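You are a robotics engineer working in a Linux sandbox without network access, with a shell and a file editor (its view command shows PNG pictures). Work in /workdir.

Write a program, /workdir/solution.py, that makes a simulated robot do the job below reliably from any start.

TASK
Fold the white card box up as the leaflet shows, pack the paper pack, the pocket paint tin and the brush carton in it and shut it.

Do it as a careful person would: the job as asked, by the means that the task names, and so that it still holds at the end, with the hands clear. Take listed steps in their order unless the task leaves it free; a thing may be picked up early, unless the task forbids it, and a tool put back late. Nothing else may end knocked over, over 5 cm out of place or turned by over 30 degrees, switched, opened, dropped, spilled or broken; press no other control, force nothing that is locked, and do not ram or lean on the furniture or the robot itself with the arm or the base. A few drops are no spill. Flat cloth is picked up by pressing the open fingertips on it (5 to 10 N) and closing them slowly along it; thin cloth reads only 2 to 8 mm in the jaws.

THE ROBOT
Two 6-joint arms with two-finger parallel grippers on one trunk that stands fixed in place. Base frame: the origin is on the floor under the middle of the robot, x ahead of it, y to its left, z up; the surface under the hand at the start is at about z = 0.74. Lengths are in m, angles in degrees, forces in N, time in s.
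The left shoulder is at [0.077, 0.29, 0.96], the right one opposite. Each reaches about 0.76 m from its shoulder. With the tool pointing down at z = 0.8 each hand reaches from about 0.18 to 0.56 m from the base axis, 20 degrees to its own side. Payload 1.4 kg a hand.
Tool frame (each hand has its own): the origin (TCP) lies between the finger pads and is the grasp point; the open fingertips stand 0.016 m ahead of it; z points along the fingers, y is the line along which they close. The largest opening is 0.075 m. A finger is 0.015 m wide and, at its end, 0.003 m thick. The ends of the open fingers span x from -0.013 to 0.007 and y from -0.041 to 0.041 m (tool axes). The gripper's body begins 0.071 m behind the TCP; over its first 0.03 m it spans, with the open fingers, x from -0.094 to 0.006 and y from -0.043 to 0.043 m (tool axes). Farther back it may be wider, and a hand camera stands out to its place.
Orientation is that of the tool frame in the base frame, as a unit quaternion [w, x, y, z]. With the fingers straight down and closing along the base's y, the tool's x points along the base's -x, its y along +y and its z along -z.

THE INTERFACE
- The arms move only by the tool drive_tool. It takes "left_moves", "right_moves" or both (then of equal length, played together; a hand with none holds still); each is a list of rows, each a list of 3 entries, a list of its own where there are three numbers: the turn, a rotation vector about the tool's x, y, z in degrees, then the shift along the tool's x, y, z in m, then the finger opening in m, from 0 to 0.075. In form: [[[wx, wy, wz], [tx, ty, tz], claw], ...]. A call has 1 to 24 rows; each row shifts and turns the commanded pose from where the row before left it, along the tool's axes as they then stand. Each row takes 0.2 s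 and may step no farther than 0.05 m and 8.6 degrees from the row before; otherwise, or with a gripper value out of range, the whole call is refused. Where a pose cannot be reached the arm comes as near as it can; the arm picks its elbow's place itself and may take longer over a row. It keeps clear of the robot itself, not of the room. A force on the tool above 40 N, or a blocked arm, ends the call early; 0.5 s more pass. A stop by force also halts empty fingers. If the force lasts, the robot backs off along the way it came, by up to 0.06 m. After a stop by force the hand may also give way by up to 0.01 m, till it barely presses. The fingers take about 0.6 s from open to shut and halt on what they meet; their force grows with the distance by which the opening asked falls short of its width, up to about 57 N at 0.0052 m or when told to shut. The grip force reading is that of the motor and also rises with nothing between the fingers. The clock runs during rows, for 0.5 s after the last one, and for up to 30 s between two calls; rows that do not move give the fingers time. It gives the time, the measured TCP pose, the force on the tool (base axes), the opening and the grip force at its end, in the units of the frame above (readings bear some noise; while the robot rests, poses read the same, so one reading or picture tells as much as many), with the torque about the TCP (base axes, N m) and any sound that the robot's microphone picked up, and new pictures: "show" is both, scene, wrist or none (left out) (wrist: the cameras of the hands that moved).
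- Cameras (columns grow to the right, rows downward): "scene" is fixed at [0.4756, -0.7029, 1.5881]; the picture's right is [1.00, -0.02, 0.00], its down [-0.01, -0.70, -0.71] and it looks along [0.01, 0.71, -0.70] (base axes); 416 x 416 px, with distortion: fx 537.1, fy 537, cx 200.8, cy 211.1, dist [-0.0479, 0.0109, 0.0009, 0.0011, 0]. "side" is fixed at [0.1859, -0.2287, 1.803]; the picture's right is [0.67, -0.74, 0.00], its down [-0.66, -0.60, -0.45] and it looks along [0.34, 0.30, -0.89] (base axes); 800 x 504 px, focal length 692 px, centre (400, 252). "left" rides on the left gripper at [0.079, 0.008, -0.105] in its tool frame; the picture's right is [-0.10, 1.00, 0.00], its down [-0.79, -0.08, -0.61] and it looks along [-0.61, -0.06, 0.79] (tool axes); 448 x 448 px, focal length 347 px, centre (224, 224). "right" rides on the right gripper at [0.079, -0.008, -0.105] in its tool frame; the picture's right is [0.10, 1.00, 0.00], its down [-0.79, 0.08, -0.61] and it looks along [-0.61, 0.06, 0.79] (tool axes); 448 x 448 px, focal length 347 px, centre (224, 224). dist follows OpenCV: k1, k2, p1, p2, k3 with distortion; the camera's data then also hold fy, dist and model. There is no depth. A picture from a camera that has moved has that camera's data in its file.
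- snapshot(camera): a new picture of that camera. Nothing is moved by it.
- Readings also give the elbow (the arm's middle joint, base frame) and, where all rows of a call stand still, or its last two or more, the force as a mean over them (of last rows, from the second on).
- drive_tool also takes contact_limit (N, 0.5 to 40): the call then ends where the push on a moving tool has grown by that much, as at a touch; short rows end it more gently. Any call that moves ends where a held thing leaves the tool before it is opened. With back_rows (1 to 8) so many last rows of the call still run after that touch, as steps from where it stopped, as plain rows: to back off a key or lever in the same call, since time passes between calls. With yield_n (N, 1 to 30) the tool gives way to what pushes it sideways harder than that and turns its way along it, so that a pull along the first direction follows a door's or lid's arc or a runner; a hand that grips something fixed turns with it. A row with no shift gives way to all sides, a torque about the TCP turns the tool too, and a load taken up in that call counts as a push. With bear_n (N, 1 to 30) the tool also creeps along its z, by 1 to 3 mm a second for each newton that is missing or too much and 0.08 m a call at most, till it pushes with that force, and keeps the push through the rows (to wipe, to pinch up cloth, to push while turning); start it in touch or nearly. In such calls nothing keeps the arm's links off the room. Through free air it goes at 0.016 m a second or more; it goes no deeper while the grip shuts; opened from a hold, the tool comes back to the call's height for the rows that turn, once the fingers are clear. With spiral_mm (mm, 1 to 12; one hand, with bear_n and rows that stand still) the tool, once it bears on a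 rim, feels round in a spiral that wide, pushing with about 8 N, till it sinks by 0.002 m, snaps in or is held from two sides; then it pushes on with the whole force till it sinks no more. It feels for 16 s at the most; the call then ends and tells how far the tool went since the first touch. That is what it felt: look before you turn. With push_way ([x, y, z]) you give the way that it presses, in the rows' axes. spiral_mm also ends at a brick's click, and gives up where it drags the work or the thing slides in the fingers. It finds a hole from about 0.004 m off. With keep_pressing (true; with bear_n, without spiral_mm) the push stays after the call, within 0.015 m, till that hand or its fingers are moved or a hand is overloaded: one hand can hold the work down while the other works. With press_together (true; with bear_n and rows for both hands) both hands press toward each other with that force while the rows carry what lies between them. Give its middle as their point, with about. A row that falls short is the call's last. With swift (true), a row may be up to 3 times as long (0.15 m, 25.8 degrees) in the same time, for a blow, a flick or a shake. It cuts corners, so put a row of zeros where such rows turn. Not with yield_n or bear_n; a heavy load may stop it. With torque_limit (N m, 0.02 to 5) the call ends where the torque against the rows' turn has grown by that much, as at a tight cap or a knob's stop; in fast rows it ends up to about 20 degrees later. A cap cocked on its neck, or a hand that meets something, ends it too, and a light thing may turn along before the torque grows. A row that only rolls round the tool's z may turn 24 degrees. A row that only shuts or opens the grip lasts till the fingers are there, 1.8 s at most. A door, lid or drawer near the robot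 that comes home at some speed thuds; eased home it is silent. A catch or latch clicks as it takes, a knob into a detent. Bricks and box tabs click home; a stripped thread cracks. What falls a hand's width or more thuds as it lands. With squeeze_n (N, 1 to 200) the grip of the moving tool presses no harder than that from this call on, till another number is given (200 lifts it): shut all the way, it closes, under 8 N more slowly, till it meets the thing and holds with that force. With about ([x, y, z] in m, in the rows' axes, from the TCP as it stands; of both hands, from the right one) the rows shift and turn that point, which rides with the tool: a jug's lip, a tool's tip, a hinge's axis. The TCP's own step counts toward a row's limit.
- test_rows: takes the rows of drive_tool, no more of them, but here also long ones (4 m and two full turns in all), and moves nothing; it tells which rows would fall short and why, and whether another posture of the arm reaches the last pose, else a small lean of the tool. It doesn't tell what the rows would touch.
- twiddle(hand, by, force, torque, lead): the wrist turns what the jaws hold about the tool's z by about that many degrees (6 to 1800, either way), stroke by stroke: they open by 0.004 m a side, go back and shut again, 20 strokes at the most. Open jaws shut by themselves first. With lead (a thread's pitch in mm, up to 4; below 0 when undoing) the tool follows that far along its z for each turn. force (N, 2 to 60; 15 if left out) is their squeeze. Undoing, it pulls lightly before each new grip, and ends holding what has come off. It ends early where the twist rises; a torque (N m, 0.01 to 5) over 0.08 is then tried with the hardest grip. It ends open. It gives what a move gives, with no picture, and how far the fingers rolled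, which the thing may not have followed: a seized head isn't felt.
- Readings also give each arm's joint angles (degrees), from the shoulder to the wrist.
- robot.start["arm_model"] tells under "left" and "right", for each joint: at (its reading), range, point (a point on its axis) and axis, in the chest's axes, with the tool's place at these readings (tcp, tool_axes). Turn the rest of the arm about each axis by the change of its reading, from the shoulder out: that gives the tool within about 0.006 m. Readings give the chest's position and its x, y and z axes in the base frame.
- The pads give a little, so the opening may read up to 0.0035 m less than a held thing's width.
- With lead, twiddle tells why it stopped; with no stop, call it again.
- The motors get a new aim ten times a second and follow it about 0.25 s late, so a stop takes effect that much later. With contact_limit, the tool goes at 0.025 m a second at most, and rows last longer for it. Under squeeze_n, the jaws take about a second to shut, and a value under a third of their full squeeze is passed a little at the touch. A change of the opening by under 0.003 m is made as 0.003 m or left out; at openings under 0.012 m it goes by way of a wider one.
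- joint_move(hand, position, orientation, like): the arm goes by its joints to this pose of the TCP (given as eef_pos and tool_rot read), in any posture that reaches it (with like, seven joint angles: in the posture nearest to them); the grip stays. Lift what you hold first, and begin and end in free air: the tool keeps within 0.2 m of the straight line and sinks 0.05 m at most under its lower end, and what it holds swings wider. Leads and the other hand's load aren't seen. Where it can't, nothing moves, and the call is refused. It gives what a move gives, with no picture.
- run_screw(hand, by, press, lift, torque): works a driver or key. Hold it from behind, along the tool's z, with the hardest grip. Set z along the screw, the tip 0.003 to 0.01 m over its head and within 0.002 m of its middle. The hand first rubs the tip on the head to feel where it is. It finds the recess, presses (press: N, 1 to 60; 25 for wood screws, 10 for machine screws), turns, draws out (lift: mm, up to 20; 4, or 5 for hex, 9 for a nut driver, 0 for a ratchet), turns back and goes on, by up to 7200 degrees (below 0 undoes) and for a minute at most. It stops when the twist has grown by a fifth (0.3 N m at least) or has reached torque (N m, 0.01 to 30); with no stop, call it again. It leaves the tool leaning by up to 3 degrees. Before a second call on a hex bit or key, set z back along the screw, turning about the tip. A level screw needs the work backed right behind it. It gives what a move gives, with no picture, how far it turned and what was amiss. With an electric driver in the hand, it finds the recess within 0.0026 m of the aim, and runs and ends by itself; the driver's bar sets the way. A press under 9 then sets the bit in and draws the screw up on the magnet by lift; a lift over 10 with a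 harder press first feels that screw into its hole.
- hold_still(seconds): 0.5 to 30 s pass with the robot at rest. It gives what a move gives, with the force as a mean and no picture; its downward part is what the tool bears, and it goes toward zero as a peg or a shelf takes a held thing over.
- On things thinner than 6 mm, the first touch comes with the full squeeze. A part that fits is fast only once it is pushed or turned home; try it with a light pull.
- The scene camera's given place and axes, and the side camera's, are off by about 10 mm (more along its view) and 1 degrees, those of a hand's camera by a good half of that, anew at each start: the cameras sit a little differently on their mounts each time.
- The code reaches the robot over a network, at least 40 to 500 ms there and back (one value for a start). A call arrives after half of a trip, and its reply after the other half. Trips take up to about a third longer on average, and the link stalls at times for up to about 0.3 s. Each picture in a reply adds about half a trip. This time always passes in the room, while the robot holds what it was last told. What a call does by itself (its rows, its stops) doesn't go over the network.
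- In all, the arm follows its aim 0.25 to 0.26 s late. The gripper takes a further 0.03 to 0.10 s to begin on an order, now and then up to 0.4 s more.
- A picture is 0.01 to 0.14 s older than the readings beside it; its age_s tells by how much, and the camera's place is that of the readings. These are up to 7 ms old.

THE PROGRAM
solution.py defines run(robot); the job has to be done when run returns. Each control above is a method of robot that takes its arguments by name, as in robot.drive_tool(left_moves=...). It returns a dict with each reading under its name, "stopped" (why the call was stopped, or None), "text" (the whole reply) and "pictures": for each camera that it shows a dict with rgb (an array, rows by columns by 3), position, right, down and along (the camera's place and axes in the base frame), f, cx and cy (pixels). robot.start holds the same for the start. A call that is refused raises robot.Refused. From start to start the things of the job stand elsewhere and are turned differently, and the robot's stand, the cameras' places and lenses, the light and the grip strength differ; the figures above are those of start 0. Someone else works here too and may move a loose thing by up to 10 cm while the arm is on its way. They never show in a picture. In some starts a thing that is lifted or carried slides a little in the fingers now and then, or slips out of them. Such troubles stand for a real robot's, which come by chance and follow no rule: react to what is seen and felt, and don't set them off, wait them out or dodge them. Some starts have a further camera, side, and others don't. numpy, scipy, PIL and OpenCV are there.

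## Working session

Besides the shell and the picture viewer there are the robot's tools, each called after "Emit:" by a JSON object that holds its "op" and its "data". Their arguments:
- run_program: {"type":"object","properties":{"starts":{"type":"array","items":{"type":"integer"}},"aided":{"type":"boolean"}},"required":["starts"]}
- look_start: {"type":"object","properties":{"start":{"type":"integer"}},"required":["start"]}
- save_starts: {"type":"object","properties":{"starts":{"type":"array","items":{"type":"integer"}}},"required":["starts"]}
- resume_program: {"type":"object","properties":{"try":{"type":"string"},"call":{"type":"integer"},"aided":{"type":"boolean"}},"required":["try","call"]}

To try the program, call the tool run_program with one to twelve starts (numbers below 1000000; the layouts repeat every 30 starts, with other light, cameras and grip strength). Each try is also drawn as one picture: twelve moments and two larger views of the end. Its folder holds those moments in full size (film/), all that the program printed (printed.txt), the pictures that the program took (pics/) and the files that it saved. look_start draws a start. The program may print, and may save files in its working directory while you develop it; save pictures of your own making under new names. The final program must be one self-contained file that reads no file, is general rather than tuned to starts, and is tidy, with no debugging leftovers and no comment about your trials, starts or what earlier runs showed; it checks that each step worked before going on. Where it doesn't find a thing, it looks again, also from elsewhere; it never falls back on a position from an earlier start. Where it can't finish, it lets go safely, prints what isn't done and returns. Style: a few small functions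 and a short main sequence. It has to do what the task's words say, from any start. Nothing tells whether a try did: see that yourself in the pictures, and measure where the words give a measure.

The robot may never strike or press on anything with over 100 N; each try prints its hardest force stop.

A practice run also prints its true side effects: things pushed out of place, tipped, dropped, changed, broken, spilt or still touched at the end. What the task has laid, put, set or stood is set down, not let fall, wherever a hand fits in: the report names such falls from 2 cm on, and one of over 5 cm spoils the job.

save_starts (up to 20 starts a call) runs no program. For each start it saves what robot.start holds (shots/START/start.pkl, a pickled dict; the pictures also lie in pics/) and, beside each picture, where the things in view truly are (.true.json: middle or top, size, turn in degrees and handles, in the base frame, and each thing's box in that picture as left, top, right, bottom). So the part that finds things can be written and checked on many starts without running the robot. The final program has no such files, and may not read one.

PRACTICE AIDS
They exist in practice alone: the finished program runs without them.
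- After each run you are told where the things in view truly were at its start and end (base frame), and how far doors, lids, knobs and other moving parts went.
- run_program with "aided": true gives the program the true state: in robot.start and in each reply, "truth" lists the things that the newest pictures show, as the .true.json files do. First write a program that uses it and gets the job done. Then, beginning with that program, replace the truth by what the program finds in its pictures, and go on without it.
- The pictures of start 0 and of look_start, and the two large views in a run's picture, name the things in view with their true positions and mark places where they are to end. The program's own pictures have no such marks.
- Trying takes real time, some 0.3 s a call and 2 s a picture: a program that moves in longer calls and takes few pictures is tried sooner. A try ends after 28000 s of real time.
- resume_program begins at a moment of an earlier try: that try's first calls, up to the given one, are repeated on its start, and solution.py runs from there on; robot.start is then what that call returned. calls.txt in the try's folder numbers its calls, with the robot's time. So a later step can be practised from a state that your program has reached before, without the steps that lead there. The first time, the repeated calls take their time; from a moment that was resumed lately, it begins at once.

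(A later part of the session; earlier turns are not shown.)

```bash
cd /workdir && cat c_job.py c_fold.py c_roll.py
```

```text
from c_see import *

# ---------------------------------------------------------------- moving about and looking

PARK = {"left": (0.20, 0.47, 0.97), "right": (0.20, -0.47, 0.97)}


def azimuth(vector):
    return np.degrees(np.arctan2(vector[1], vector[0]))


class Job(Robot):
    """The robot together with what it knows of the box and the things to pack."""

    def __init__(self, link):
        super().__init__(link)
        self.world = World(self)
        self.fixed = [name for name in ("side", "scene") if name in link.start["pictures"]]
        self.place, self.calibrated = None, []
        self.items = [Item("paper pack", (88, 55, 16), (235, 135, 60), (-22, 35, 0)),
                      Item("paint tin", (95, 45, 18), (50, 125, 120), (-22, -27, 0)),
                      Item("brush carton", (110, 24, 17), (105, 60, 130), (52, 4, -90))]

    @property
    def box(self):
        return self.world.box

    def picture(self, name):
        picture = Picture(name, self.link.snapshot(camera=name)["pictures"][name], self)
        picture.calibrate(self.world.state[World.PARTS[name]])
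        return picture

    def rise(self, arm, height):
        tip, R = arm.goal
        if tip[2] < TABLE + height - 0.003:
            self.move(arm, np.r_[tip[:2], TABLE + height], R)

    def travel(self, arm, tip, R, opening=None, height=0.1):
        """Go to a pose by way of free air."""
        self.rise(arm, height)
        above = np.r_[tip[:2], max(tip[2], TABLE + height)]
        q = arm.posture(above, R)
        if q is None or not self.swing(arm, q, opening):
            raise Failed(f"the {arm.name} hand cannot get there")
        if tip[2] < above[2] - 0.001:
            self.move(arm, tip, R)

    def park(self, arm, height=0.08):
        tip = np.array(PARK[arm.name])
        if np.linalg.norm(arm.goal[0] - tip) > 0.04:
            self.travel(arm, tip, tool(azimuth(tip - arm.points[0])), OPEN, height)

    def stand_clear(self):
        """Let go of everything and take both hands away."""
        for arm in self.arms:
            for move in (lambda: self.follow({arm: [(None, None, min(arm.width + 0.012, OPEN), FREE)] * 4}, squeeze_n=200),
                         lambda: self.rise(arm, 0.04), lambda: self.rise(arm, 0.1), lambda: self.park(arm, 0)):
                with contextlib.suppress(Failed, self.link.Refused):
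                    move()

    def calibrate(self, arm, target):
        """Learn the arm's errors from several views of the blank."""
        if arm.name in self.calibrated:
            return
        ahead, reach = azimuth(target - arm.points[0]), np.clip(np.linalg.norm((target - arm.points[0])[:2]), 0.36, 0.54)
        pictures = []
        for farther, height, roll, lean, aside in ((-0.06, 0.17, 0, 5, 0), (0.0, 0.13, 70, 15, 30),
                                                   (0.02, 0.1, -70, 15, -30), (-0.1, 0.1, 0, 20, 0)):
            tip = arm.points[0] * [1, 1, 0] + yaw(ahead) @ [reach + farther, 0, TABLE + height]
            self.travel(arm, tip, tool(ahead + roll, max(lean, 220 * (reach + farther - 0.41)), ahead + aside), OPEN)
            pictures.append(self.picture(arm.name))
            if not self.world.observe(pictures[-1]):
                self.world.relocate([self.picture(name) for name in self.fixed], ())
                self.world.observe(pictures[-1])
            dev.check(self, pictures[-1:], (), [1])
        self.world.observe_fingertips(pictures)
        self.calibrated.append(arm.name)

    def survey(self, arm, names=()):
        """Find the box again after it was handled, and the angle that some creases have kept."""
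        world = self.world
        pictures = [self.picture(name) for name in ((arm.name, self.fixed[0]) if arm else self.fixed)]
        shares = world.relocate(pictures, names)
        if names:
            for name in names[::-1]:
                world.scan(pictures, name)
            shares = np.maximum(shares, [world.observe(picture) for picture in pictures])
        dev.check(self, pictures, names, shares)
        if not any(shares):
            raise Failed("the box is not to be seen")

    def pin(self, arm, point, R, push, way):
        """Hold the card down with the shut fingertips, which come in from the side."""
        self.travel(arm, point + 0.05 * UP - way, R, 0.0)
        if not (self.move(arm, point + 0.012 * UP, step=0.02)
                and self.follow({arm: [(point - 0.003 * UP,), (point, R, None, wrench(push))]}, step=0.008)):
            raise Failed(f"the {arm.name} hand cannot hold the box down")

    def unpin(self, arm, way):
        tip = arm.goal[0]
        self.retreat(arm, [(None, None, None, FREE), (tip + 0.015 * UP,), (tip + 0.07 * UP - way,)])
from c_job import *

# ---------------------------------------------------------------- folding

# Panels that are raised from the table: width, places along the crease (mm) and tilts at which the hand clears the rest.
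TILTS = (0, 12, -12, 24, -24, 36)
FLAT = {"left side": (49.7, (30, 50, 0, -30), TILTS), "right side": (49.7, (30, 50, 0, -30), TILTS),
        "left wing": (40.7, (15,), TILTS), "right wing": (40.7, (15,), TILTS),
        "flap": (41.4, (-25,), (0, 12, 24)), "inner": (50.1, (-18,), (13, 24))}


class Crease:
    """A panel whose crease lies on the table, seen in a cut across the crease."""

    def __init__(self, box, name, along=0.0, blade=1, tilt=0.0):
        k = NAMES.index(name)
        self.name, self.hold = name, (along, blade, tilt)
        self.creases = ("top", "inner") if name == "inner" else (name,)
        self.axis = box.hinges[k]
        self.out = cross(UP, self.axis)
        way = box.axes[:, 1] if abs(self.axis @ box.axes[:, 1]) > 0.5 else box.axes[:, 0]
        self.origin = np.mean([box.pivots[NAMES.index(n)] for n in self.creases], axis=0) + along / 1000 * way
        self.width, self.angle = FLAT[name][0], sum(box[n] for n in self.creases)
        self.upright = tool(azimuth(blade * self.axis), tilt, azimuth(blade * self.axis))

    def point(self, out, up):
        """A point out from the crease and up from the table, in mm."""
        return np.r_[self.origin[:2], TABLE] + (out * self.out + up * UP) / 1000

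    def arc(self, angle, radius, behind=0.0):
        """A point on the panel folded to an angle, or behind it."""
        return self.origin + about(self.axis, angle) @ (radius * self.out - behind * UP) / 1000

    def expect(self, bot, angle, spread):
        bot.world.expect(self.name, angle - sum(bot.box[name] for name in self.creases[:-1]), spread)

    def hand(self, lean):
        """Jaws across the crease, turned about it the way that the panel folds."""
        return about(self.axis, lean) @ self.upright

    def straddle(self, inner, outer, depth=0.0):
        """Tip, turn and opening that put the inner fingertip on one point, and the outer pad on another."""
        span = outer - inner
        lean = np.degrees(np.arctan2(span[2], span @ self.out) - np.arcsin(depth / np.linalg.norm(span)))
        opening = np.sqrt(span @ span - depth ** 2)
        return inner + about(self.axis, lean) @ self.out * opening / 2, self.hand(lean), opening


def reach_crease(bot, arm, name):
    """A place along the crease and a turn of the hand at which it can do all its work there."""
    poses = [(28, 0, -3), (15, 80, 0), (-45, 80, 0), (10, 15, 18), (5, 20, 35), (-15, 25, 35), (-35, 5, 10)]
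    for tilt, along, blade in itertools.product(FLAT[name][2], FLAT[name][1], (1, -1)):
        crease = Crease(bot.box, name, along, blade, tilt)
        if all(arm.posture(crease.point(out, up), crease.hand(lean)) is not None for out, up, lean in poses):
            return crease
    raise Failed(f"the {name} is out of reach")


def sprung(peak):
    """The angle that a crease keeps after it was bent to a peak."""
    return max(0.68 * (peak - 18), 0.0)


def bear_down(bot, arm, tip, R, push, aside=0.0):
    """Lower the open jaws onto the card and press."""
    low = tip + 0.012 * UP
    bot.follow({arm: [(np.r_[(tip + aside)[:2], arm.goal[0][2]], R, OPEN), (low + aside,)]}, step=0.02)
    bot.follow({arm: [(low - 0.004 * UP,), (tip - 0.001 * UP,), (tip - 0.002 * UP, R, OPEN, push)]}, step=0.006, swing=4)


def lift_off(bot, arm, crease):
    tip = arm.goal[0]
    bot.retreat(arm, [(None, None, OPEN, arm.push / 2), (None, None, OPEN, FREE), (tip + 0.01 * UP,), (tip + 0.015 * UP,),
                      (crease.point(12, 75), crease.hand(0))])


def prise(bot, arm, crease):
    """Lift a panel by its edge, with the inner fingertip holding the card down."""
    start = crease.angle if crease.angle > 4 else 0
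    edge = crease.arc(start, crease.width, 1.4)
    depth = edge[2] - TABLE
    inner = edge + (CARD - depth) * UP - (OPEN - 0.007) * crease.out
    tip, R, _ = crease.straddle(inner, edge + 0.007 * crease.out, depth)
    bear_down(bot, arm, tip, R, wrench(-19 * UP, 0.5 * (inner - tip)))
    tip, R, span = crease.straddle(inner, edge, depth)
    bot.follow({arm: [(tip - 0.002 * UP, R, span - 0.015)] * 3}, squeeze_n=12)
    dev.note = '%.0f/%.0f gf%.0f z%.0f' % (1000 * arm.width, 1000 * span, arm.grip, 1000 * (arm.pose[0][2] - TABLE))
    crease.expect(bot, crease.angle + 3, 6)
    if arm.width > span - 0.011:
        inner = edge + (CARD - depth) * UP - arm.width * crease.out
        steps = []
        for share in np.linspace(1, 6, 6) / 6:
            angle = start + 46 * share
            edge = crease.arc(angle, crease.width, 1.4)
            tip, R, span = crease.straddle(inner, edge, depth)
            raising = about(crease.axis, angle) @ UP * 4 * min((angle - start) / 15, 1)
            steps.append((tip - 0.002 * UP, R, span - 0.015,
                          wrench(-27 * UP - 4.5 * share * crease.out, inner - tip) + wrench(raising, edge - tip)))
        bot.play({arm: arm.track(steps, 0.05, 16)})
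        if arm.grip > 2:
            R = arm.pose[1]
            height = 0.004 + arm.width * abs(R[2, 1]) + depth * abs(R[2, 2])
            crease.expect(bot, max(sprung(np.degrees(np.arcsin(min(1000 * height / crease.width, 1)))), start), 3)
    dev.prised(bot, arm, crease)
    lift_off(bot, arm, crease)


def pinch(bot, arm, crease):
    """Close the jaws on a raised panel while they lift it; gives how far from the crease they hold it, or None."""
    R = crease.hand(0)
    depth = min(crease.arc(crease.angle, crease.width, 1.4)[2] - TABLE - 0.004, 0.03)

    def pose(angle, gap=None):
        slant = np.radians(angle)
        gap = depth / np.tan(slant) + CARD / np.sin(slant) if gap is None else gap
        return crease.arc(angle, crease.width, 1.4) - depth * UP - crease.out * gap / 2, R, max(gap - 0.003, 0)

    tip = pose(crease.angle, OPEN - 0.026)[0]
    bot.follow({arm: [(np.r_[tip[:2], arm.goal[0][2]], R, OPEN), (tip,)]}, step=0.015)
    angles = np.degrees(np.arctan2(1, np.linspace(1 / np.tan(np.radians(crease.angle)), 0, 9)))
    bot.follow({arm: [pose(angle) for angle in angles]}, step=0.012)
    bot.follow({arm: [(None, None, 0.0)] * 4})
    dev.status(bot, 'pinched %.0f gf%.0f' % (1000 * depth, arm.grip), [arm])
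    return crease.width - 1000 * depth if arm.width > 0.001 else None


def farthest(arm, crease, radius):
    """How far the hand can turn a pinched panel."""
    most = 115
    while most < 130 and arm.posture(crease.arc(most + 5, radius), crease.hand(most - 80)) is not None:
        most += 5
    return most


def bend(bot, arm, crease, radius, most):
    """Turn a pinched panel past upright and back."""
    path = [(crease.arc(angle, radius), crease.hand(angle - 90), 0.0) for angle in np.linspace(90, most, 8)]
    bot.follow({arm: [(*pose, np.r_[-2 * UP, 0.3 * crease.axis]) for pose in path[1:]]}, swing=8)
    bot.link.hold_still(seconds=1.5)
    dev.status(bot, 'bent %d' % most, [arm])
    bot.follow({arm: [(*pose, FREE) for pose in path[-2::-1]]}, swing=8)
    crease.expect(bot, sprung(most), 8)


def crush(bot, arm, crease, most):
    """Push a standing panel over with the outer finger, while the inner fingertip holds the card down."""
    radius = 0.6 * crease.width
    depth = (crease.width - radius) / 1000
    inner = crease.point(-crease.width - 3, 2.8)
    steps = []
    for angle in np.linspace(crease.angle, most, 12):
        contact, beyond = (crease.width, depth) if angle < 122 else (radius, 0.0)
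        tip, R, span = crease.straddle(inner, crease.arc(angle, contact, 1.4), beyond)
        outer = 2 * tip - inner
        load = np.interp(angle, [crease.angle, 100, 150], [0, 5, 11]) * (about(crease.axis, angle) @ UP)
        steps.append((tip, R, span - 0.001, wrench(-25 * UP - load, inner - tip) + wrench(load, outer - tip)))
    tip, R, _ = crease.straddle(inner, inner + OPEN * about(crease.axis, 6) @ crease.out)
    bear_down(bot, arm, tip, R, wrench(-19 * UP, inner - tip), 0.016 * crease.out)
    bot.play({arm: arm.track(steps, 0.05, 12)})
    bot.link.hold_still(seconds=1.5)
    dev.status(bot, 'crushed %.0f gf%.0f' % (dev.leaned(bot, arm, crease), arm.grip), [arm])
    bot.play({arm: arm.track([(*step[:3], step[3] * share) for step, share in zip(steps[::-2], (1, 1, 0.8, 0.6, 0.4))], 0.05, 12)})
    crease.expect(bot, sprung(most - 5), 8)
    lift_off(bot, arm, crease)


def let_go(bot, arm):
    tip = arm.goal[0]
    bot.follow({arm: [(tip, None, 0.03, FREE)] * 2 + [(tip, None, OPEN), (np.r_[tip[:2], TABLE + 0.085],)]})


def find_crease(bot, arm, name):
    """Hover over a panel and measure it."""
    crease = reach_crease(bot, arm, name)
    bot.travel(arm, crease.point(12 if crease.angle < 60 else -45, 80), crease.hand(0), OPEN, 0.08)
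    bot.survey(arm, crease.creases)
    return Crease(bot.box, name, *crease.hold)


def take_panel(bot, arm, name):
    """Raise a panel until the jaws hold it upright; gives its crease and the radius held."""
    for _ in range(8):
        crease = find_crease(bot, arm, name)
        if crease.angle < 23:
            prise(bot, arm, crease)
        elif radius := pinch(bot, arm, crease):
            crease.expect(bot, max(sprung(90), crease.angle), 8)
            return crease, radius
        else:
            crease.expect(bot, crease.angle, 12)
            let_go(bot, arm)
    raise Failed(f"the {name} does not come up")


def fold_panel(bot, arm, name, wanted, peak):
    """Fold a panel so far past upright that it keeps the wanted angle when it springs back."""
    crushed = 0
    for _ in range(12):
        crease = find_crease(bot, arm, name)
        if crease.angle > wanted - 2 * crushed:
            return
        if crease.angle < 23:
            prise(bot, arm, crease)
        elif crease.angle > 62:
            crush(bot, arm, crease, peak + 3 * crushed)
            crushed += 1
        else:
            if radius := pinch(bot, arm, crease):
                bend(bot, arm, crease, radius, min(peak, farthest(arm, crease, radius)))
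            else:
                crease.expect(bot, crease.angle, 12)
            let_go(bot, arm)
    raise Failed(f"the {name} does not stay up")


def carry(bot, arm, place):
    """Slide the box that the hand holds toward another place, as far as the hand can turn."""
    world, (tip, R), centre = bot.world, arm.goal, bot.box.centre
    start = world.state[world.PLACE].copy()
    change = np.r_[place[:2] - start[:2], wrap(place[2] - start[2])]
    path, done = [(tip, R)], np.zeros(3)
    for step in np.linspace(0, change, 3 + int(abs(change[2]) / 8))[1:]:
        pose = centre + np.r_[step[:2], 0] / 1000 + yaw(step[2]) @ (tip - centre), yaw(step[2]) @ R
        if arm.posture(*pose) is None:
            break
        path, done = path + [pose], step
    bot.follow({arm: path}, step=0.012, swing=4)
    dev.status(bot, 'carried', [arm])
    world.reset(world.PLACE, start + done, [6, 6, 2])


def set_box(bot, place, within=(14, 14, 3.5)):
    """Bring the box to a place (x, y in mm, yaw) by one of its sides, unless it is there."""
    for _ in range(6):
        miss = bot.world.state[World.PLACE] - place
        if np.all(np.abs([*miss[:2], wrap(miss[2])]) < within):
            return
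        bot.park(bot.right)
        take_panel(bot, bot.left, "left side")
        if abs(wrap(miss[2])) > 70:                      # crosswise, the blank needs more room in front of the robot
            carry(bot, bot.left, [455, bot.box.centre[1] * 1000, bot.box.yaw])
            carry(bot, bot.left, [455, bot.box.centre[1] * 1000, 50 * np.sign(wrap(miss[2]))])
        if abs(wrap(bot.box.yaw - place[2])) <= 70:
            carry(bot, bot.left, place)
        let_go(bot, bot.left)
        bot.survey(bot.left, ("left side",))
    raise Failed("the box does not stay in place")


def ear_line(box, name, angle):
    """The foot of an ear's crease, and the way that the ear points when it is turned by an angle."""
    across, along = 1 if "right" in name else -1, 1 if "back" in name else -1
    return box.at(86.5 * across, 73.2 * along), yaw(across * along * angle) @ box.axes[:, 1] * along


def turn_ear(bot, arm, name, most):
    """Pinch an ear and turn it into the box."""
    def pose(angle, height=0.027):
        foot, way = ear_line(bot.box, name, angle)
        return foot + 0.042 * way + height * UP, tool(azimuth(way if "left" in name else -way))

    bot.move(arm, *pose(bot.box[name]), step=0.02)
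    bot.move(arm, opening=0.0)
    dev.status(bot, 'ear', [arm])
    if arm.width > 0.001:
        bot.follow({arm: [pose(angle) for angle in np.linspace(bot.box[name], most, 20)] + [()] * 12}, swing=8)
        dev.status(bot, 'turned', bot.arms)
        bot.follow({arm: [pose(angle) for angle in np.linspace(most, sprung(most), 9)]}, swing=8)
        bot.world.expect(name, sprung(most) - 4, 6)
    bot.follow({arm: [(None, None, 0.04)] * 3 + [(arm.goal[0] + 0.05 * UP,)]})


def squeeze_ear(bot, arm, name, most):
    """Squeeze an ear toward its side wall, with the jaws round the outside of their corner."""
    def pose(angle, height=0.022, slack=0.0):
        half = np.radians(90 - angle / 2)
        foot, way = ear_line(bot.box, name, 90 + angle / 2)
        return (foot + (0.036 * np.cos(half) - 0.005 - slack / 2) * way + height * UP, tool(azimuth(-way)),
                0.072 * np.sin(half) + CARD + slack, wrench(2 * np.sin(half) * way * (slack == 0)))

    start, rest = bot.box[name], sprung(most) - 4
    bot.follow({arm: [pose(start, 0.075, 0.018), pose(start, 0.022, 0.018)]}, step=0.02, swing=8)
    bot.follow({arm: [pose(angle) for angle in np.linspace(start, most, 12)] + [()] * 15}, swing=8)
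    dev.status(bot, 'squeezed', bot.arms)
    bot.follow({arm: [pose(angle, 0.022, 0.004) for angle in np.linspace(most, rest, 7)]
                + [pose(rest, 0.022, 0.018), pose(rest, 0.075, 0.018)]}, swing=8)
    bot.world.expect(name, rest, 6)


def fold_ear(bot, name, wanted):
    """Fold an ear in while the right hand holds the card down; on the far side the fingers do not fit behind it."""
    left, right = bot.arms
    far = "right" in name
    for again in range(3):
        foot, way = ear_line(bot.box, name, bot.box[name])
        bot.travel(left, foot + 0.042 * way + 0.075 * UP, tool(azimuth(-way if far else way)), 0.06, 0.075)
        axes, most = bot.box.axes, wanted + 69 + 4 * again
        hold = bot.box.at(-40 if far else 40, -105 if "back" in name else -160, 2.8)
        bot.pin(right, hold, axes @ tool(0, 45, 60), -22 * UP, 0.055 * axes[:, 1])
        bot.survey(left)
        if bot.box[name] < 60 or not far:
            turn_ear(bot, left, name, 130 if far else most)
        if bot.box[name] > 60 and far:
            squeeze_ear(bot, left, name, most)
        bot.unpin(right, 0.065 * axes[:, 1])
        bot.park(right)
        bot.survey(left, (name,))
        if bot.box[name] > wanted - 4 - 2 * again:
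            return
    raise Failed(f"the {name} does not stay folded")


def fold_inner(bot):
    """Crease the inner wall, and set the box in place by it."""
    arm = bot.left
    for _ in range(3):
        crease, radius = take_panel(bot, arm, "inner")
        carry(bot, arm, bot.place)
        crease = Crease(bot.box, "inner", *crease.hold)
        bend(bot, arm, crease, radius, farthest(arm, crease, radius))
        let_go(bot, arm)
        if find_crease(bot, arm, "inner").angle > 58:
            return
    raise Failed("the inner wall does not stay creased")
from c_fold import *

# ---------------------------------------------------------------- the rolled front wall


def front_pose(box, x, y, z, lean, opening, *push):
    """The jaws across the front wall, with the outer fingertip at (y, z) and a push (y, z)."""
    R = about(box.axes[:, 0], lean) @ box.axes @ tool(0, 26, 0)
    return box.at(x, *([y, z] + opening / 2 * sideways(lean))), R, opening / 1000, wrench(box.axes @ [0, *push])


def raising(box):
    """The outer finger gets under the front wall and swings it up."""
    start, keys = max(box["front"], 0), []
    for angle in np.linspace(start, 83, 10):
        along, normal = sideways(180 - angle), sideways(90 - angle)
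        y, z = [-70.5, -5.6] + np.interp(angle, [0, 45], [57, 51]) * along - 1.4 * normal
        force = np.interp(angle - start, [0, 15], [0, 4]) * normal - 2 * along * (angle < 50)
        keys.append([np.interp(angle, [35, 83], [-8, -35]), min(y, -83), max(z, 2), np.interp(angle, [45, 83], [46, 54]), 75, *force])
    x, y, z = keys[0][:3]
    return [front_pose(box, *key) for key in [[x, y - 30, z + 10, 25, 75, 0, 0], [x, y - 18, z - 2, 46, 75, 0, 0]] + keys]


def rolling(box):
    """The inner fingertip takes the inner wall over and down."""
    keys = [[-84, 42, 55, 60, 3, 0], [-84, 42, 55, 47, 2, 0], [-88, 36, 48, 45, 0, -4], [-94, 32, 35, 45, -2, -7],
            [-98, 30, 22, 42, -3, -8], [-98, 27, 12, 36, -3, -10], [-93, 22, 8, 28, -2, -8], [-86, 20, 6, 18, 0, -4]]
    return [front_pose(box, -35, *key) for key in keys]


def lift_front(bot):
    """Draw the front wall up by the inner wall, so that it stays clear of the table."""
    arm = bot.right

    def pose(front, opening, above=0, lift=0):
        y, z = [-76.5, 1.4] + 55 * sideways(180 - front) + [0, 27 + above]
        return front_pose(bot.box, -8, y - opening / 2, z, 0, opening, 0, lift)

    bot.travel(arm, *front_pose(bot.box, -8, -178, 85, 0, 75, 0, 0)[:3], 0.085)
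    bot.survey(arm)
    bot.follow({arm: [front_pose(bot.box, -8, -178, z, 0, 75, 0, 0) for z in (85, 28)]}, step=0.015)
    bot.follow({arm: [pose(0, 30)] * 2 + [pose(0, 0)] * 3})
    dev.status(bot, 'pinched', [arm])
    if arm.width < 0.001:
        raise Failed("the inner wall was missed")
    bot.follow({arm: [pose(15, 0, 0, 3), pose(30, 0, 0, 5), pose(45, 0, 0, 6)] + [()] * 5}, step=0.008)
    dev.status(bot, 'lifted', [arm])
    bot.follow({arm: [pose(30, 0), pose(17, 0)] + [pose(17, 40)] * 3}, step=0.008)
    bot.world.expect("front", 17, 4)
    dev.status(bot, 'lowered', [arm])


def roll_front(bot):
    """Swing the front wall up over the ears and take the inner wall down inside, ending with the jaws on both."""
    left, right = bot.arms
    axes = bot.box.axes
    bot.pin(left, bot.box.at(20, 25, 2.8), axes @ tool(0, 25, -70), axes @ [0, -2, -22], axes @ [0.004, -0.012, 0])
    lift_front(bot)
    path = raising(bot.box)
    bot.follow({right: path[:2]}, step=0.01, swing=4)
    dev.status(bot, 'behind', [right])
    bot.follow({right: path[2:]}, step=0.007, swing=2)
    dev.status(bot, 'raised', [right, left])
    bot.guide(right, rolling(bot.box), (5, 9))
    bot.follow({right: [front_pose(bot.box, -35, -76, 18, 2, 0, 0, -3)] * 3}, step=0.01)
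    dev.status(bot, 'clamped', [right, left])
    if right.width < 0.006:
        raise Failed("the inner wall did not roll in")


def seat_front(bot):
    """Press the rolled wall down while the other hand works its tabs toward their slots, till they click."""
    left, right = bot.arms
    box = bot.box
    R, y = box.axes @ tool(90, 23, -120), box.local(right.pose[0])[1]
    bot.follow({left: [(None, None, None, FREE), (box.at(20, 25, 20),), (box.at(35, 35, 95),), (box.at(50, 20, 95), R),
                       (box.at(60, y, 80),)]}, step=0.02)
    for shift in (-2, -6, 2, -10, 6):
        bot.move(right, None, None, 0.012, FREE)
        bot.follow({left: [(box.at(60, y + shift, 70),), (box.at(60, y + shift, 53), R, None, wrench(-8 * UP))]}, step=0.006)
        dev.status(bot, 'on strip', [left])
        on_top = box.local(left.pose[0])[2] > 46
        if on_top:
            bot.move(left, push=wrench(-26 * UP), swing=3)
            for opening in (0.016, 0.02):
                if bot.clicks < 2:
                    bot.follow({right: [(None, None, 0.0)] * 4 + [(None, None, opening)] * 4})
                    dev.status(bot, 'wiggle', [left, right])
        bot.follow({left: [(None, None, None, FREE), (box.at(60, y + shift, 80),)]}, step=0.01)
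        if on_top and bot.clicks >= 2:
            break
    else:
        raise Failed("the front wall's tabs did not click home")
    for name in ("left side", "right side", "left front ear", "right front ear", "front", "top", "inner"):
        bot.world.expect(name, {"top": 78, "inner": 101}.get(name, 89.5), 1)
    bot.stand_clear()
```

```bash
cd /workdir && cat c_item.py c_lid.py
```

```text
from c_roll import *

# ---------------------------------------------------------------- the things to pack

GRASP, HOVER = 0.003, 0.078              # heights of the fingertips when they take a thing, and when they look at it
LOOKOUTS = [("right", (0.42, -0.14), 15), ("right", (0.31, -0.2), 0), ("right", (0.58, -0.14), 35), ("right", (0.48, -0.32), 20),
            ("left", (0.42, 0.17), 10), ("left", (0.46, 0.06), 20)]


def above(point, height):
    return np.r_[point[:2], TABLE + height]


def grasp(arm, item, leans):
    """Turn and lean at which a hand reaches an item with its jaws across it, or None."""
    ahead = azimuth(item.centre - arm.points[0])
    blade = ahead + wrap(2 * (item.yaw - ahead)) / 2
    for lean in (-12,) if item.centre[0] < 0.29 else leans:
        R = tool(blade, lean, blade)
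        if all(arm.posture(above(item.centre, height), R) is not None for height in (0, HOVER)):
            return R, lean
    return None


def towing(arm, item):
    """A point on the near end of a far item's top, and a turn at which the leaning hand reaches it."""
    along = yaw(item.yaw)[:, 0]
    point = above(item.centre - along * np.clip(0.1 * along @ (item.centre - arm.points[0]), -0.025, 0.025), item.size[2])
    ahead = azimuth(point - arm.points[0])
    for lean in range(20, 70, 8):
        R = tool(ahead - 90, lean, ahead)
        if arm.posture(point + 0.01 * R[:, 2], R) is not None:
            return point, R
    raise Failed(f"the {item.name} is out of reach")


def sightings(bot, item):
    """Look for an item from ever more places, pausing whenever there is a place to try."""
    if item.centre is not None:
        yield
    bot.stand_clear()
    for name in bot.fixed:
        if item.find(bot.picture(name)):
            yield
    for name, point, lean in LOOKOUTS:
        arm, other = bot.arms if name == "left" else bot.arms[::-1]
        ahead = azimuth(point - arm.points[0][:2])
        bot.park(other)
        bot.travel(arm, above(point, 0.17), tool(ahead, lean, ahead), OPEN, HOVER)
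        if item.find(bot.picture(name)):
            yield


def find_item(bot, item, arms):
    """Hover right over an item; gives the hand and its grasp, which is None if the item has to be towed."""
    for _ in sightings(bot, item):
        for _ in range(4):
            holds = [(arm, grasp(arm, item, (0, 15, 30) if arm is bot.right else (0,))) for arm in arms]
            arm, hold = next((pair for pair in holds if pair[1]), holds[-1])
            bot.park(bot.left if arm is bot.right else bot.right)
            if hold:
                bot.travel(arm, above(item.centre, HOVER), hold[0], OPEN, HOVER)
            else:
                point, R = towing(arm, item)
                bot.travel(arm, point - 0.09 * R[:, 2], R, OPEN, HOVER)
            centre, angle = item.centre, item.yaw
            found = item.find(bot.picture(arm.name), centre - 0.17, centre + 0.17)
            dev.item(bot, item, found)
            if not found:
                break
            if np.linalg.norm(item.centre - centre) < 0.008 and abs(wrap(2 * (item.yaw - angle))) < 8:
                return arm, hold and (yaw(wrap(2 * (item.yaw - angle)) / 2) @ hold[0], hold[1])
    item.centre = None
    raise Failed(f"the {item.name} is not to be seen")


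def room(bot, item, points):
    """How far some points are from the box and from the other items."""
    others = [other.corners() for other in bot.items if other is not item and other.centre is not None]
    taken = np.concatenate([bot.box.surface()[::3], *others, *[(corners + corners[::-1][[3, 2, 1, 0, 7, 6, 5, 4]]) / 2 for corners in others]])
    return np.linalg.norm(np.array(points)[:, None, :2] - taken[:, :2], axis=2).min()


def tow(bot, arm, item):
    """Draw an item nearer with the shut fingertips on its top."""
    point, R = towing(arm, item)
    out = (item.centre - arm.points[0]) * [1, 1, 0]
    length = np.clip(np.linalg.norm(out) - 0.46, 0.05, 0.2)
    ways = [length * yaw(angle)[:, 0] for angle in (180, 165, 195, 150, 210, 135, 225, 245, 265)]
    ways = [way for way in ways if (item.centre + way)[0] > 0.38 and np.linalg.norm(out + way) < np.linalg.norm(out) - 0.3 * length]
    way = max(ways or [-length * unit(out)],
              key=lambda way: min(room(bot, item, np.linspace(item.centre + 0.4 * way, item.centre + way, 6)), 0.06))
    bot.follow({arm: [(point - 0.09 * R[:, 2], R, 0.0)] * 3 + [(point - 0.015 * R[:, 2],)]}, step=0.02)
    bot.follow({arm: [(point,), (point, R, None, wrench(-6 * UP))]}, step=0.006)
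    dev.status(bot, 'on item', [arm])
    if arm.pose[0][2] > TABLE + 0.007:
        bot.move(arm, point + way, push=wrench(2 * unit(way) - 6 * UP), step=0.012)
    dev.status(bot, 'towed', [arm])
    item.centre = item.centre + (arm.pose[0] - point) * [1, 1, 0]
    bot.retreat(arm, [(None, None, None, FREE), (above(arm.goal[0], 0.035),), (above(arm.goal[0] - 0.04 * R[:, 2], HOVER),)])


def pick(bot, arm, item, R):
    """Take an item gently across its width; False if the jaws do not hold it."""
    opening = min(item.size[1] + 0.022, OPEN)
    bot.follow({arm: [(above(item.centre, HOVER), R, opening), (above(item.centre, GRASP),)]}, step=0.015)
    if arm.pose[0][2] < TABLE + 0.012:
        bot.follow({arm: [(None, None, 0.0)] * 7}, squeeze_n=10)
    dev.status(bot, 'picked gf%.0f' % arm.grip, [arm])
    if -0.011 < arm.width - item.size[1] < 0.004:
        return True
    bot.retreat(arm, [(None, None, opening)] * 4 + [(above(item.centre, HOVER),)])
    return False


def set_down(bot, arm, item, tip, R):
    """Carry the held item low over the table, set it down and let go."""
    height = max(arm.goal[0][2] - TABLE, 0.036)
    if bot.follow({arm: [(above(arm.goal[0], height),), (above(tip, height), R)]}, step=0.02, holding=True):
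        bot.move(arm, tip, step=0.01, holding=True)
    dev.status(bot, 'set down', [arm])
    release(bot, arm, item)


def release(bot, arm, item):
    tip, R = arm.pose
    item.centre, item.yaw = above(tip, item.size[2] / 2), azimuth(R[:, 0])
    bot.follow({arm: [(None, None, item.size[1] + 0.007)] * 5})
    bot.retreat(arm, [(above(arm.goal[0], 0.025),)] * int(tip[2] < TABLE + 0.02) + [(above(arm.goal[0], HOVER),)])


def stow(bot, arm, item):
    """Set the held item into its place in the box, or back where it was if the box is not there."""
    def slot(height):
        return bot.box.at(*item.slot[:2], 1000 * height), bot.box.axes @ tool(item.slot[2])

    start = arm.goal
    try:
        if not bot.follow({arm: [(above(start[0], HOVER),), slot(HOVER)]}, step=0.02, holding=True):
            return release(bot, arm, item)
        bot.survey(arm)
        (tip, R), slid = arm.pose, 0.0
        if item.find(bot.picture(arm.name), tip - 0.1, tip + 0.1, tip[2] - GRASP):
            slid = (item.centre - tip) @ R[:, 0]
        dev.status(bot, 'slid %.0f misfit %.0f' % (1000 * slid, 1000 * item.misfit), [arm])
        tip, R = slot(GRASP + CARD - 0.001)
        set_down(bot, arm, item, tip - slid * R[:, 0], R)
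    except Failed:
        set_down(bot, arm, item, *start)
        raise


def shift(bot, item, arms, spots, done):
    """Move an item until it is where it is wanted: the right hand to a free spot, the left hand into the box."""
    for _ in range(10):
        arm, hold = find_item(bot, item, arms)
        if done():
            return
        if not hold:
            tow(bot, arm, item)
        elif not pick(bot, arm, item, hold[0]):
            continue
        elif arm is bot.left:
            stow(bot, arm, item)
        else:
            spot = max(spots, key=lambda spot: min(room(bot, item, [spot]), 0.075))
            set_down(bot, arm, item, above(spot, GRASP - 0.001), tool(spot[2], hold[1], spot[2]))
    raise Failed(f"the {item.name} does not get to its place")


def make_room(bot):
    """Take the items off the part of the table where the box is to be folded."""
    def clear(item):
        return item.corners()[:, 1].max() < bot.place[1] / 1000 - 0.225 or item.corners()[:, 0].min() > 0.59

    spots = [(x, y, 0) for y in (-0.1, -0.14, -0.18, -0.22, -0.3) for x in (0.5, 0.45, 0.4)]
    for item in bot.items:
        if item.centre is None:
            next(sightings(bot, item), None)
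    for item in sorted(bot.items, key=lambda item: 0 if item.centre is None else item.centre[0]):
        if item.centre is None or not clear(item):
            shift(bot, item, [bot.right], spots, lambda: clear(item))
    bot.park(bot.right)


def pack(bot, item):
    """Bring an item in front of the box with the right hand, and into it with the left."""
    def inside():
        corners = np.array([bot.box.local(corner) for corner in item.corners()])
        return np.all(np.abs(corners[:, :2] - [0, 5]) < [81, 71])

    shift(bot, item, bot.arms, [(0.4, 0.02, 0), (0.39, -0.01, 0), (0.44, 0.03, 0)], inside)
from c_item import *

# ---------------------------------------------------------------- the lid


def lid_point(angle, along, inward=0.0):
    """Place (y, z) of a point along the lid and inward of it, when the lid has swung up by an angle."""
    back = min(0.87 * angle, 90)
    return [76.5, 1.4] + 50 * sideways(back) + along * sideways(angle) + inward * sideways(angle + 90)


def lid_pose(box, angle, along, lean, opening, ahead=0, down=0, finger=1):
    """The rear fingertip (or the front one, -1) on the outside of the lid, pushing ahead and down."""
    middle = lid_point(angle, along, -2) + finger * opening / 2 * sideways(180 - lean)
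    return (box.at(20, *middle), about(box.axes[:, 0], -lean) @ box.axes @ tool(0, 15, 0), opening / 1000,
            wrench(box.axes @ [0, -ahead, -down]))


def corner_pose(box, angle, flap, *push):
    """One fingertip on the lid and the other on its flap, which they fold to an angle."""
    span = 28 * sideways(angle) + 24 * sideways(angle + flap) + 2 * sideways(angle + 90) - 1.4 * sideways(angle + flap + 90)
    return lid_pose(box, angle, 115, wrap(180 - azimuth(span)), np.linalg.norm(span), *push)


def notch_pose(box, angle, gap=0, ahead=0, down=3):
    """One fingertip behind the back wall, pushing ahead, and the other pressing down on the lid."""
    rear, front = np.array([78 + gap, 40]), lid_point(angle, 52, -2)
    lever = box.axes @ [0, *(front - rear)] / 2000
    return (box.at(20, *(front + rear) / 2), about(box.axes[:, 0], azimuth(rear - front)) @ box.axes @ tool(0, 15, 0),
            2 * np.linalg.norm(lever),
            wrench(-ahead * box.axes[:, 1], -lever) + wrench(box.axes @ [0, *down * sideways(angle + 90)], lever))


def tuck_pose(box, angle, flap, off=0):
    """The shut fingertips on the outside of the flap, pushing it in."""
    inward = sideways(angle + flap + 90)
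    y, z = lid_point(angle, 143) + 27 * sideways(angle + flap) - (2 + off) * inward
    return front_pose(box, 10, y, z, 50, 0, *0.1 * (flap - 55) * (off == 0) * inward)


def clamp_pose(box, y, z, lean, opening, down=0):
    """The jaws across the left end of the front wall, where the wrist is out of the lid's way."""
    return box.at(-58, y, z), about(box.axes[:, 0], lean) @ box.axes @ tool(0, 32, 0), opening / 1000, wrench(-down * UP)


def clamp(bot):
    """Hold the box by its front wall with the right hand."""
    arm = bot.right
    bot.park(bot.left)
    bot.travel(arm, *clamp_pose(bot.box, -73, 80, 0, 75)[:3], 0.08)
    bot.survey(arm)
    bot.follow({arm: [clamp_pose(bot.box, -75, z, 0, 30) for z in (80, 80, 26)]}, step=0.012)
    bot.follow({arm: [clamp_pose(bot.box, -73, 26, 0, 0, down) for down in (0, 0, 0, 8)]})
    dev.status(bot, 'clamp', [arm])
    if not 0.005 < arm.width < 0.016:
        raise Failed("the front wall was missed")


def fold_lid(bot):
    """Fold the wings square, and the flap only so far that its spring will hold the lid shut."""
    arm = bot.left
    clamp(bot)
    for name in ("left wing", "right wing"):
        fold_panel(bot, arm, name, 87, 155)
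    for _ in range(3):
        if find_crease(bot, arm, "flap").angle > 52:
            return bot.stand_clear()
        bend(bot, arm, *take_panel(bot, arm, "flap"), 108)
        let_go(bot, arm)
    raise Failed("the flap does not stay folded")


def lift_lid(bot):
    """Draw the lid up by a wing, so that it stays clear of the table."""
    arm = bot.left

    def pose(angle, opening, higher=0):
        R = about(bot.box.axes[:, 0], angle - 10) @ bot.box.axes @ tool(-90)
        return bot.box.at(82.1, *lid_point(angle, 105, 20 + higher)), R, opening

    bot.travel(arm, *pose(0, 0.05, 60), 0.08)
    bot.survey(arm)
    bot.follow({arm: [pose(0, 0.04, 60), pose(0, 0.04)] + [pose(0, 0.0)] * 4}, step=0.015)
    dev.status(bot, 'pinched', [arm])
    if arm.width < 0.001:
        raise Failed("the wing was missed")
    bot.follow({arm: [pose(angle, 0.0) for angle in np.linspace(0, 55, 12)] + [()] * 5}, step=0.015)
    dev.status(bot, 'lifted', [arm])
    bot.follow({arm: [pose(angle, 0.0) for angle in np.linspace(55, 17, 8)] + [pose(17, 0.04)] * 3 + [pose(17, 0.04, 50)]},
               step=0.015)
    bot.world.expect("back", 15, 4)


def raise_lid(bot):
    """Swing the lid up from behind, until the left hand holds the box down by it and the right one can leave."""
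    left, right = bot.arms
    clamp(bot)
    if bot.box["back"] + bot.box["lid"] < 9:
        lift_lid(bot)
    box = bot.box
    bot.travel(left, *lid_pose(box, 8, 205, 25, 75)[:3], 0.125)
    keys = [(7, 190, 32, 75), (7, 160, 42, 75), (10, 128, 45, 75), (28, 124, 45, 75), (45, 120, 45, 75), (68, 117, 45, 75, 1),
            (90, 115, 45, 75, 1.5), (102, 115, 45, 75, 1.5)]
    bot.follow({left: [lid_pose(box, *key) for key in keys]}, step=0.012)
    bot.follow({left: [corner_pose(box, 102, 56, 1.5, 0), corner_pose(box, 102, 76, 0, 3.5)]}, step=0.008)
    dev.status(bot, 'corner', [left]); dev.lid_state(bot)
    keys = [(-73, 26, 0, 22)] * 3 + [(-77, 65, 15, 22), (-150, 75, 35, 22), (-200, 100, 45, 0)]
    bot.follow({right: [clamp_pose(box, *key) for key in keys]}, step=0.01)


def lid_angle(box, picture):
    """How far the lid has swung, from where the bright flap ends against the dark inside."""
    angles = np.arange(137, 164, 0.5)
    edges = [[box.at(x, *lid_point(angle, 143) + 41.4 * sideways(angle + 60)) for x in range(-30, 30, 5)] for angle in angles]
    light = lookup(picture.white[..., None], picture.project(np.array(edges))).mean((1, 2))
    drops = light[:-2] - light[2:]
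    dev.say('lid', angles[1 + drops.argmax()], drops.max())
    if drops.max() < 0.3:
        raise Failed("the flap is not to be seen")
    return angles[1 + drops.argmax()]


def tuck(bot):
    """Lower the lid with the left hand, which also backs the box, while the right one steers the flap in."""
    (left, right), box = bot.arms, bot.box
    keys = [(135, 115, 22, 50, 0, 2), (145, 110, 42, 75, 0, 2), (145, 55, 42, 75, 0, 2.5), (142, 125, 32, 75, 0, 2.5, -1),
            (142, 58, 32, 75, 0, 2.5, -1)]
    bot.follow({left: [corner_pose(box, 115, 76, 0, 3), corner_pose(box, 125, 76, 0, 2.5)] + [lid_pose(box, *key) for key in keys]
                + [notch_pose(box, 150, 16), notch_pose(box, 150)]}, step=0.008)
    bot.follow({right: [front_pose(box, 10, -120, 120, 50, 0, 0, 0)]}, step=0.015)
    dev.status(bot, 'notch', bot.arms); dev.lid_state(bot); dev.save(bot)
    angle = lid_angle(box, bot.picture("right"))
    bot.follow({right: [tuck_pose(box, angle, 60, off) for off in (25, 10)]}, step=0.015)
    for angle, flap in ((angle + 1, 68), (max(angle, 155), 85), (158, 98), (160, 103)):
        backing = notch_pose(box, angle, 0, 0.04 * (flap - 55))[3]
        bot.follow({right: [tuck_pose(box, angle, flap)], left: [(None, None, None, backing)]}, step=0.006, swing=3)
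        dev.status(bot, 'push', bot.arms)
    bot.follow({left: [notch_pose(box, angle, 0, 2, down) for angle, down in ((160, 5), (163, 6), (166, 7), (170, 9), (175, 11))],
                right: [tuck_pose(box, 162, 103)]}, step=0.006, swing=2)
    dev.status(bot, 'down', bot.arms); dev.lid_state(bot)
    bot.follow({right: [front_pose(box, 10, y, z, 50, 0, 0, 0) for y, z in ((-72, 70), (-120, 100))]}, step=0.008, swing=3)
    bot.follow({left: [notch_pose(box, 180, 2, 0, 14)] * 3}, step=0.006, swing=3)
    dev.status(bot, 'pressed', bot.arms)
    bot.follow({left: [notch_pose(box, 180, 8, 0, 0), notch_pose(box, 165, 16, 0, 0)]}, step=0.008)


def shut(bot):
    raise_lid(bot)
    tuck(bot)
    for name, angle in (("back", 90), ("lid", 91), ("flap", 89), ("left back ear", 90), ("right back ear", 90)):
        bot.world.expect(name, angle, 1.5)
    bot.survey(bot.right, ("lid",))
    bot.follow({bot.left: [(bot.box.at(20, 110, 100),), (bot.box.at(20, 160, 120),)]}, step=0.01)
    bot.stand_clear()
    dev.lid_state(bot)
```

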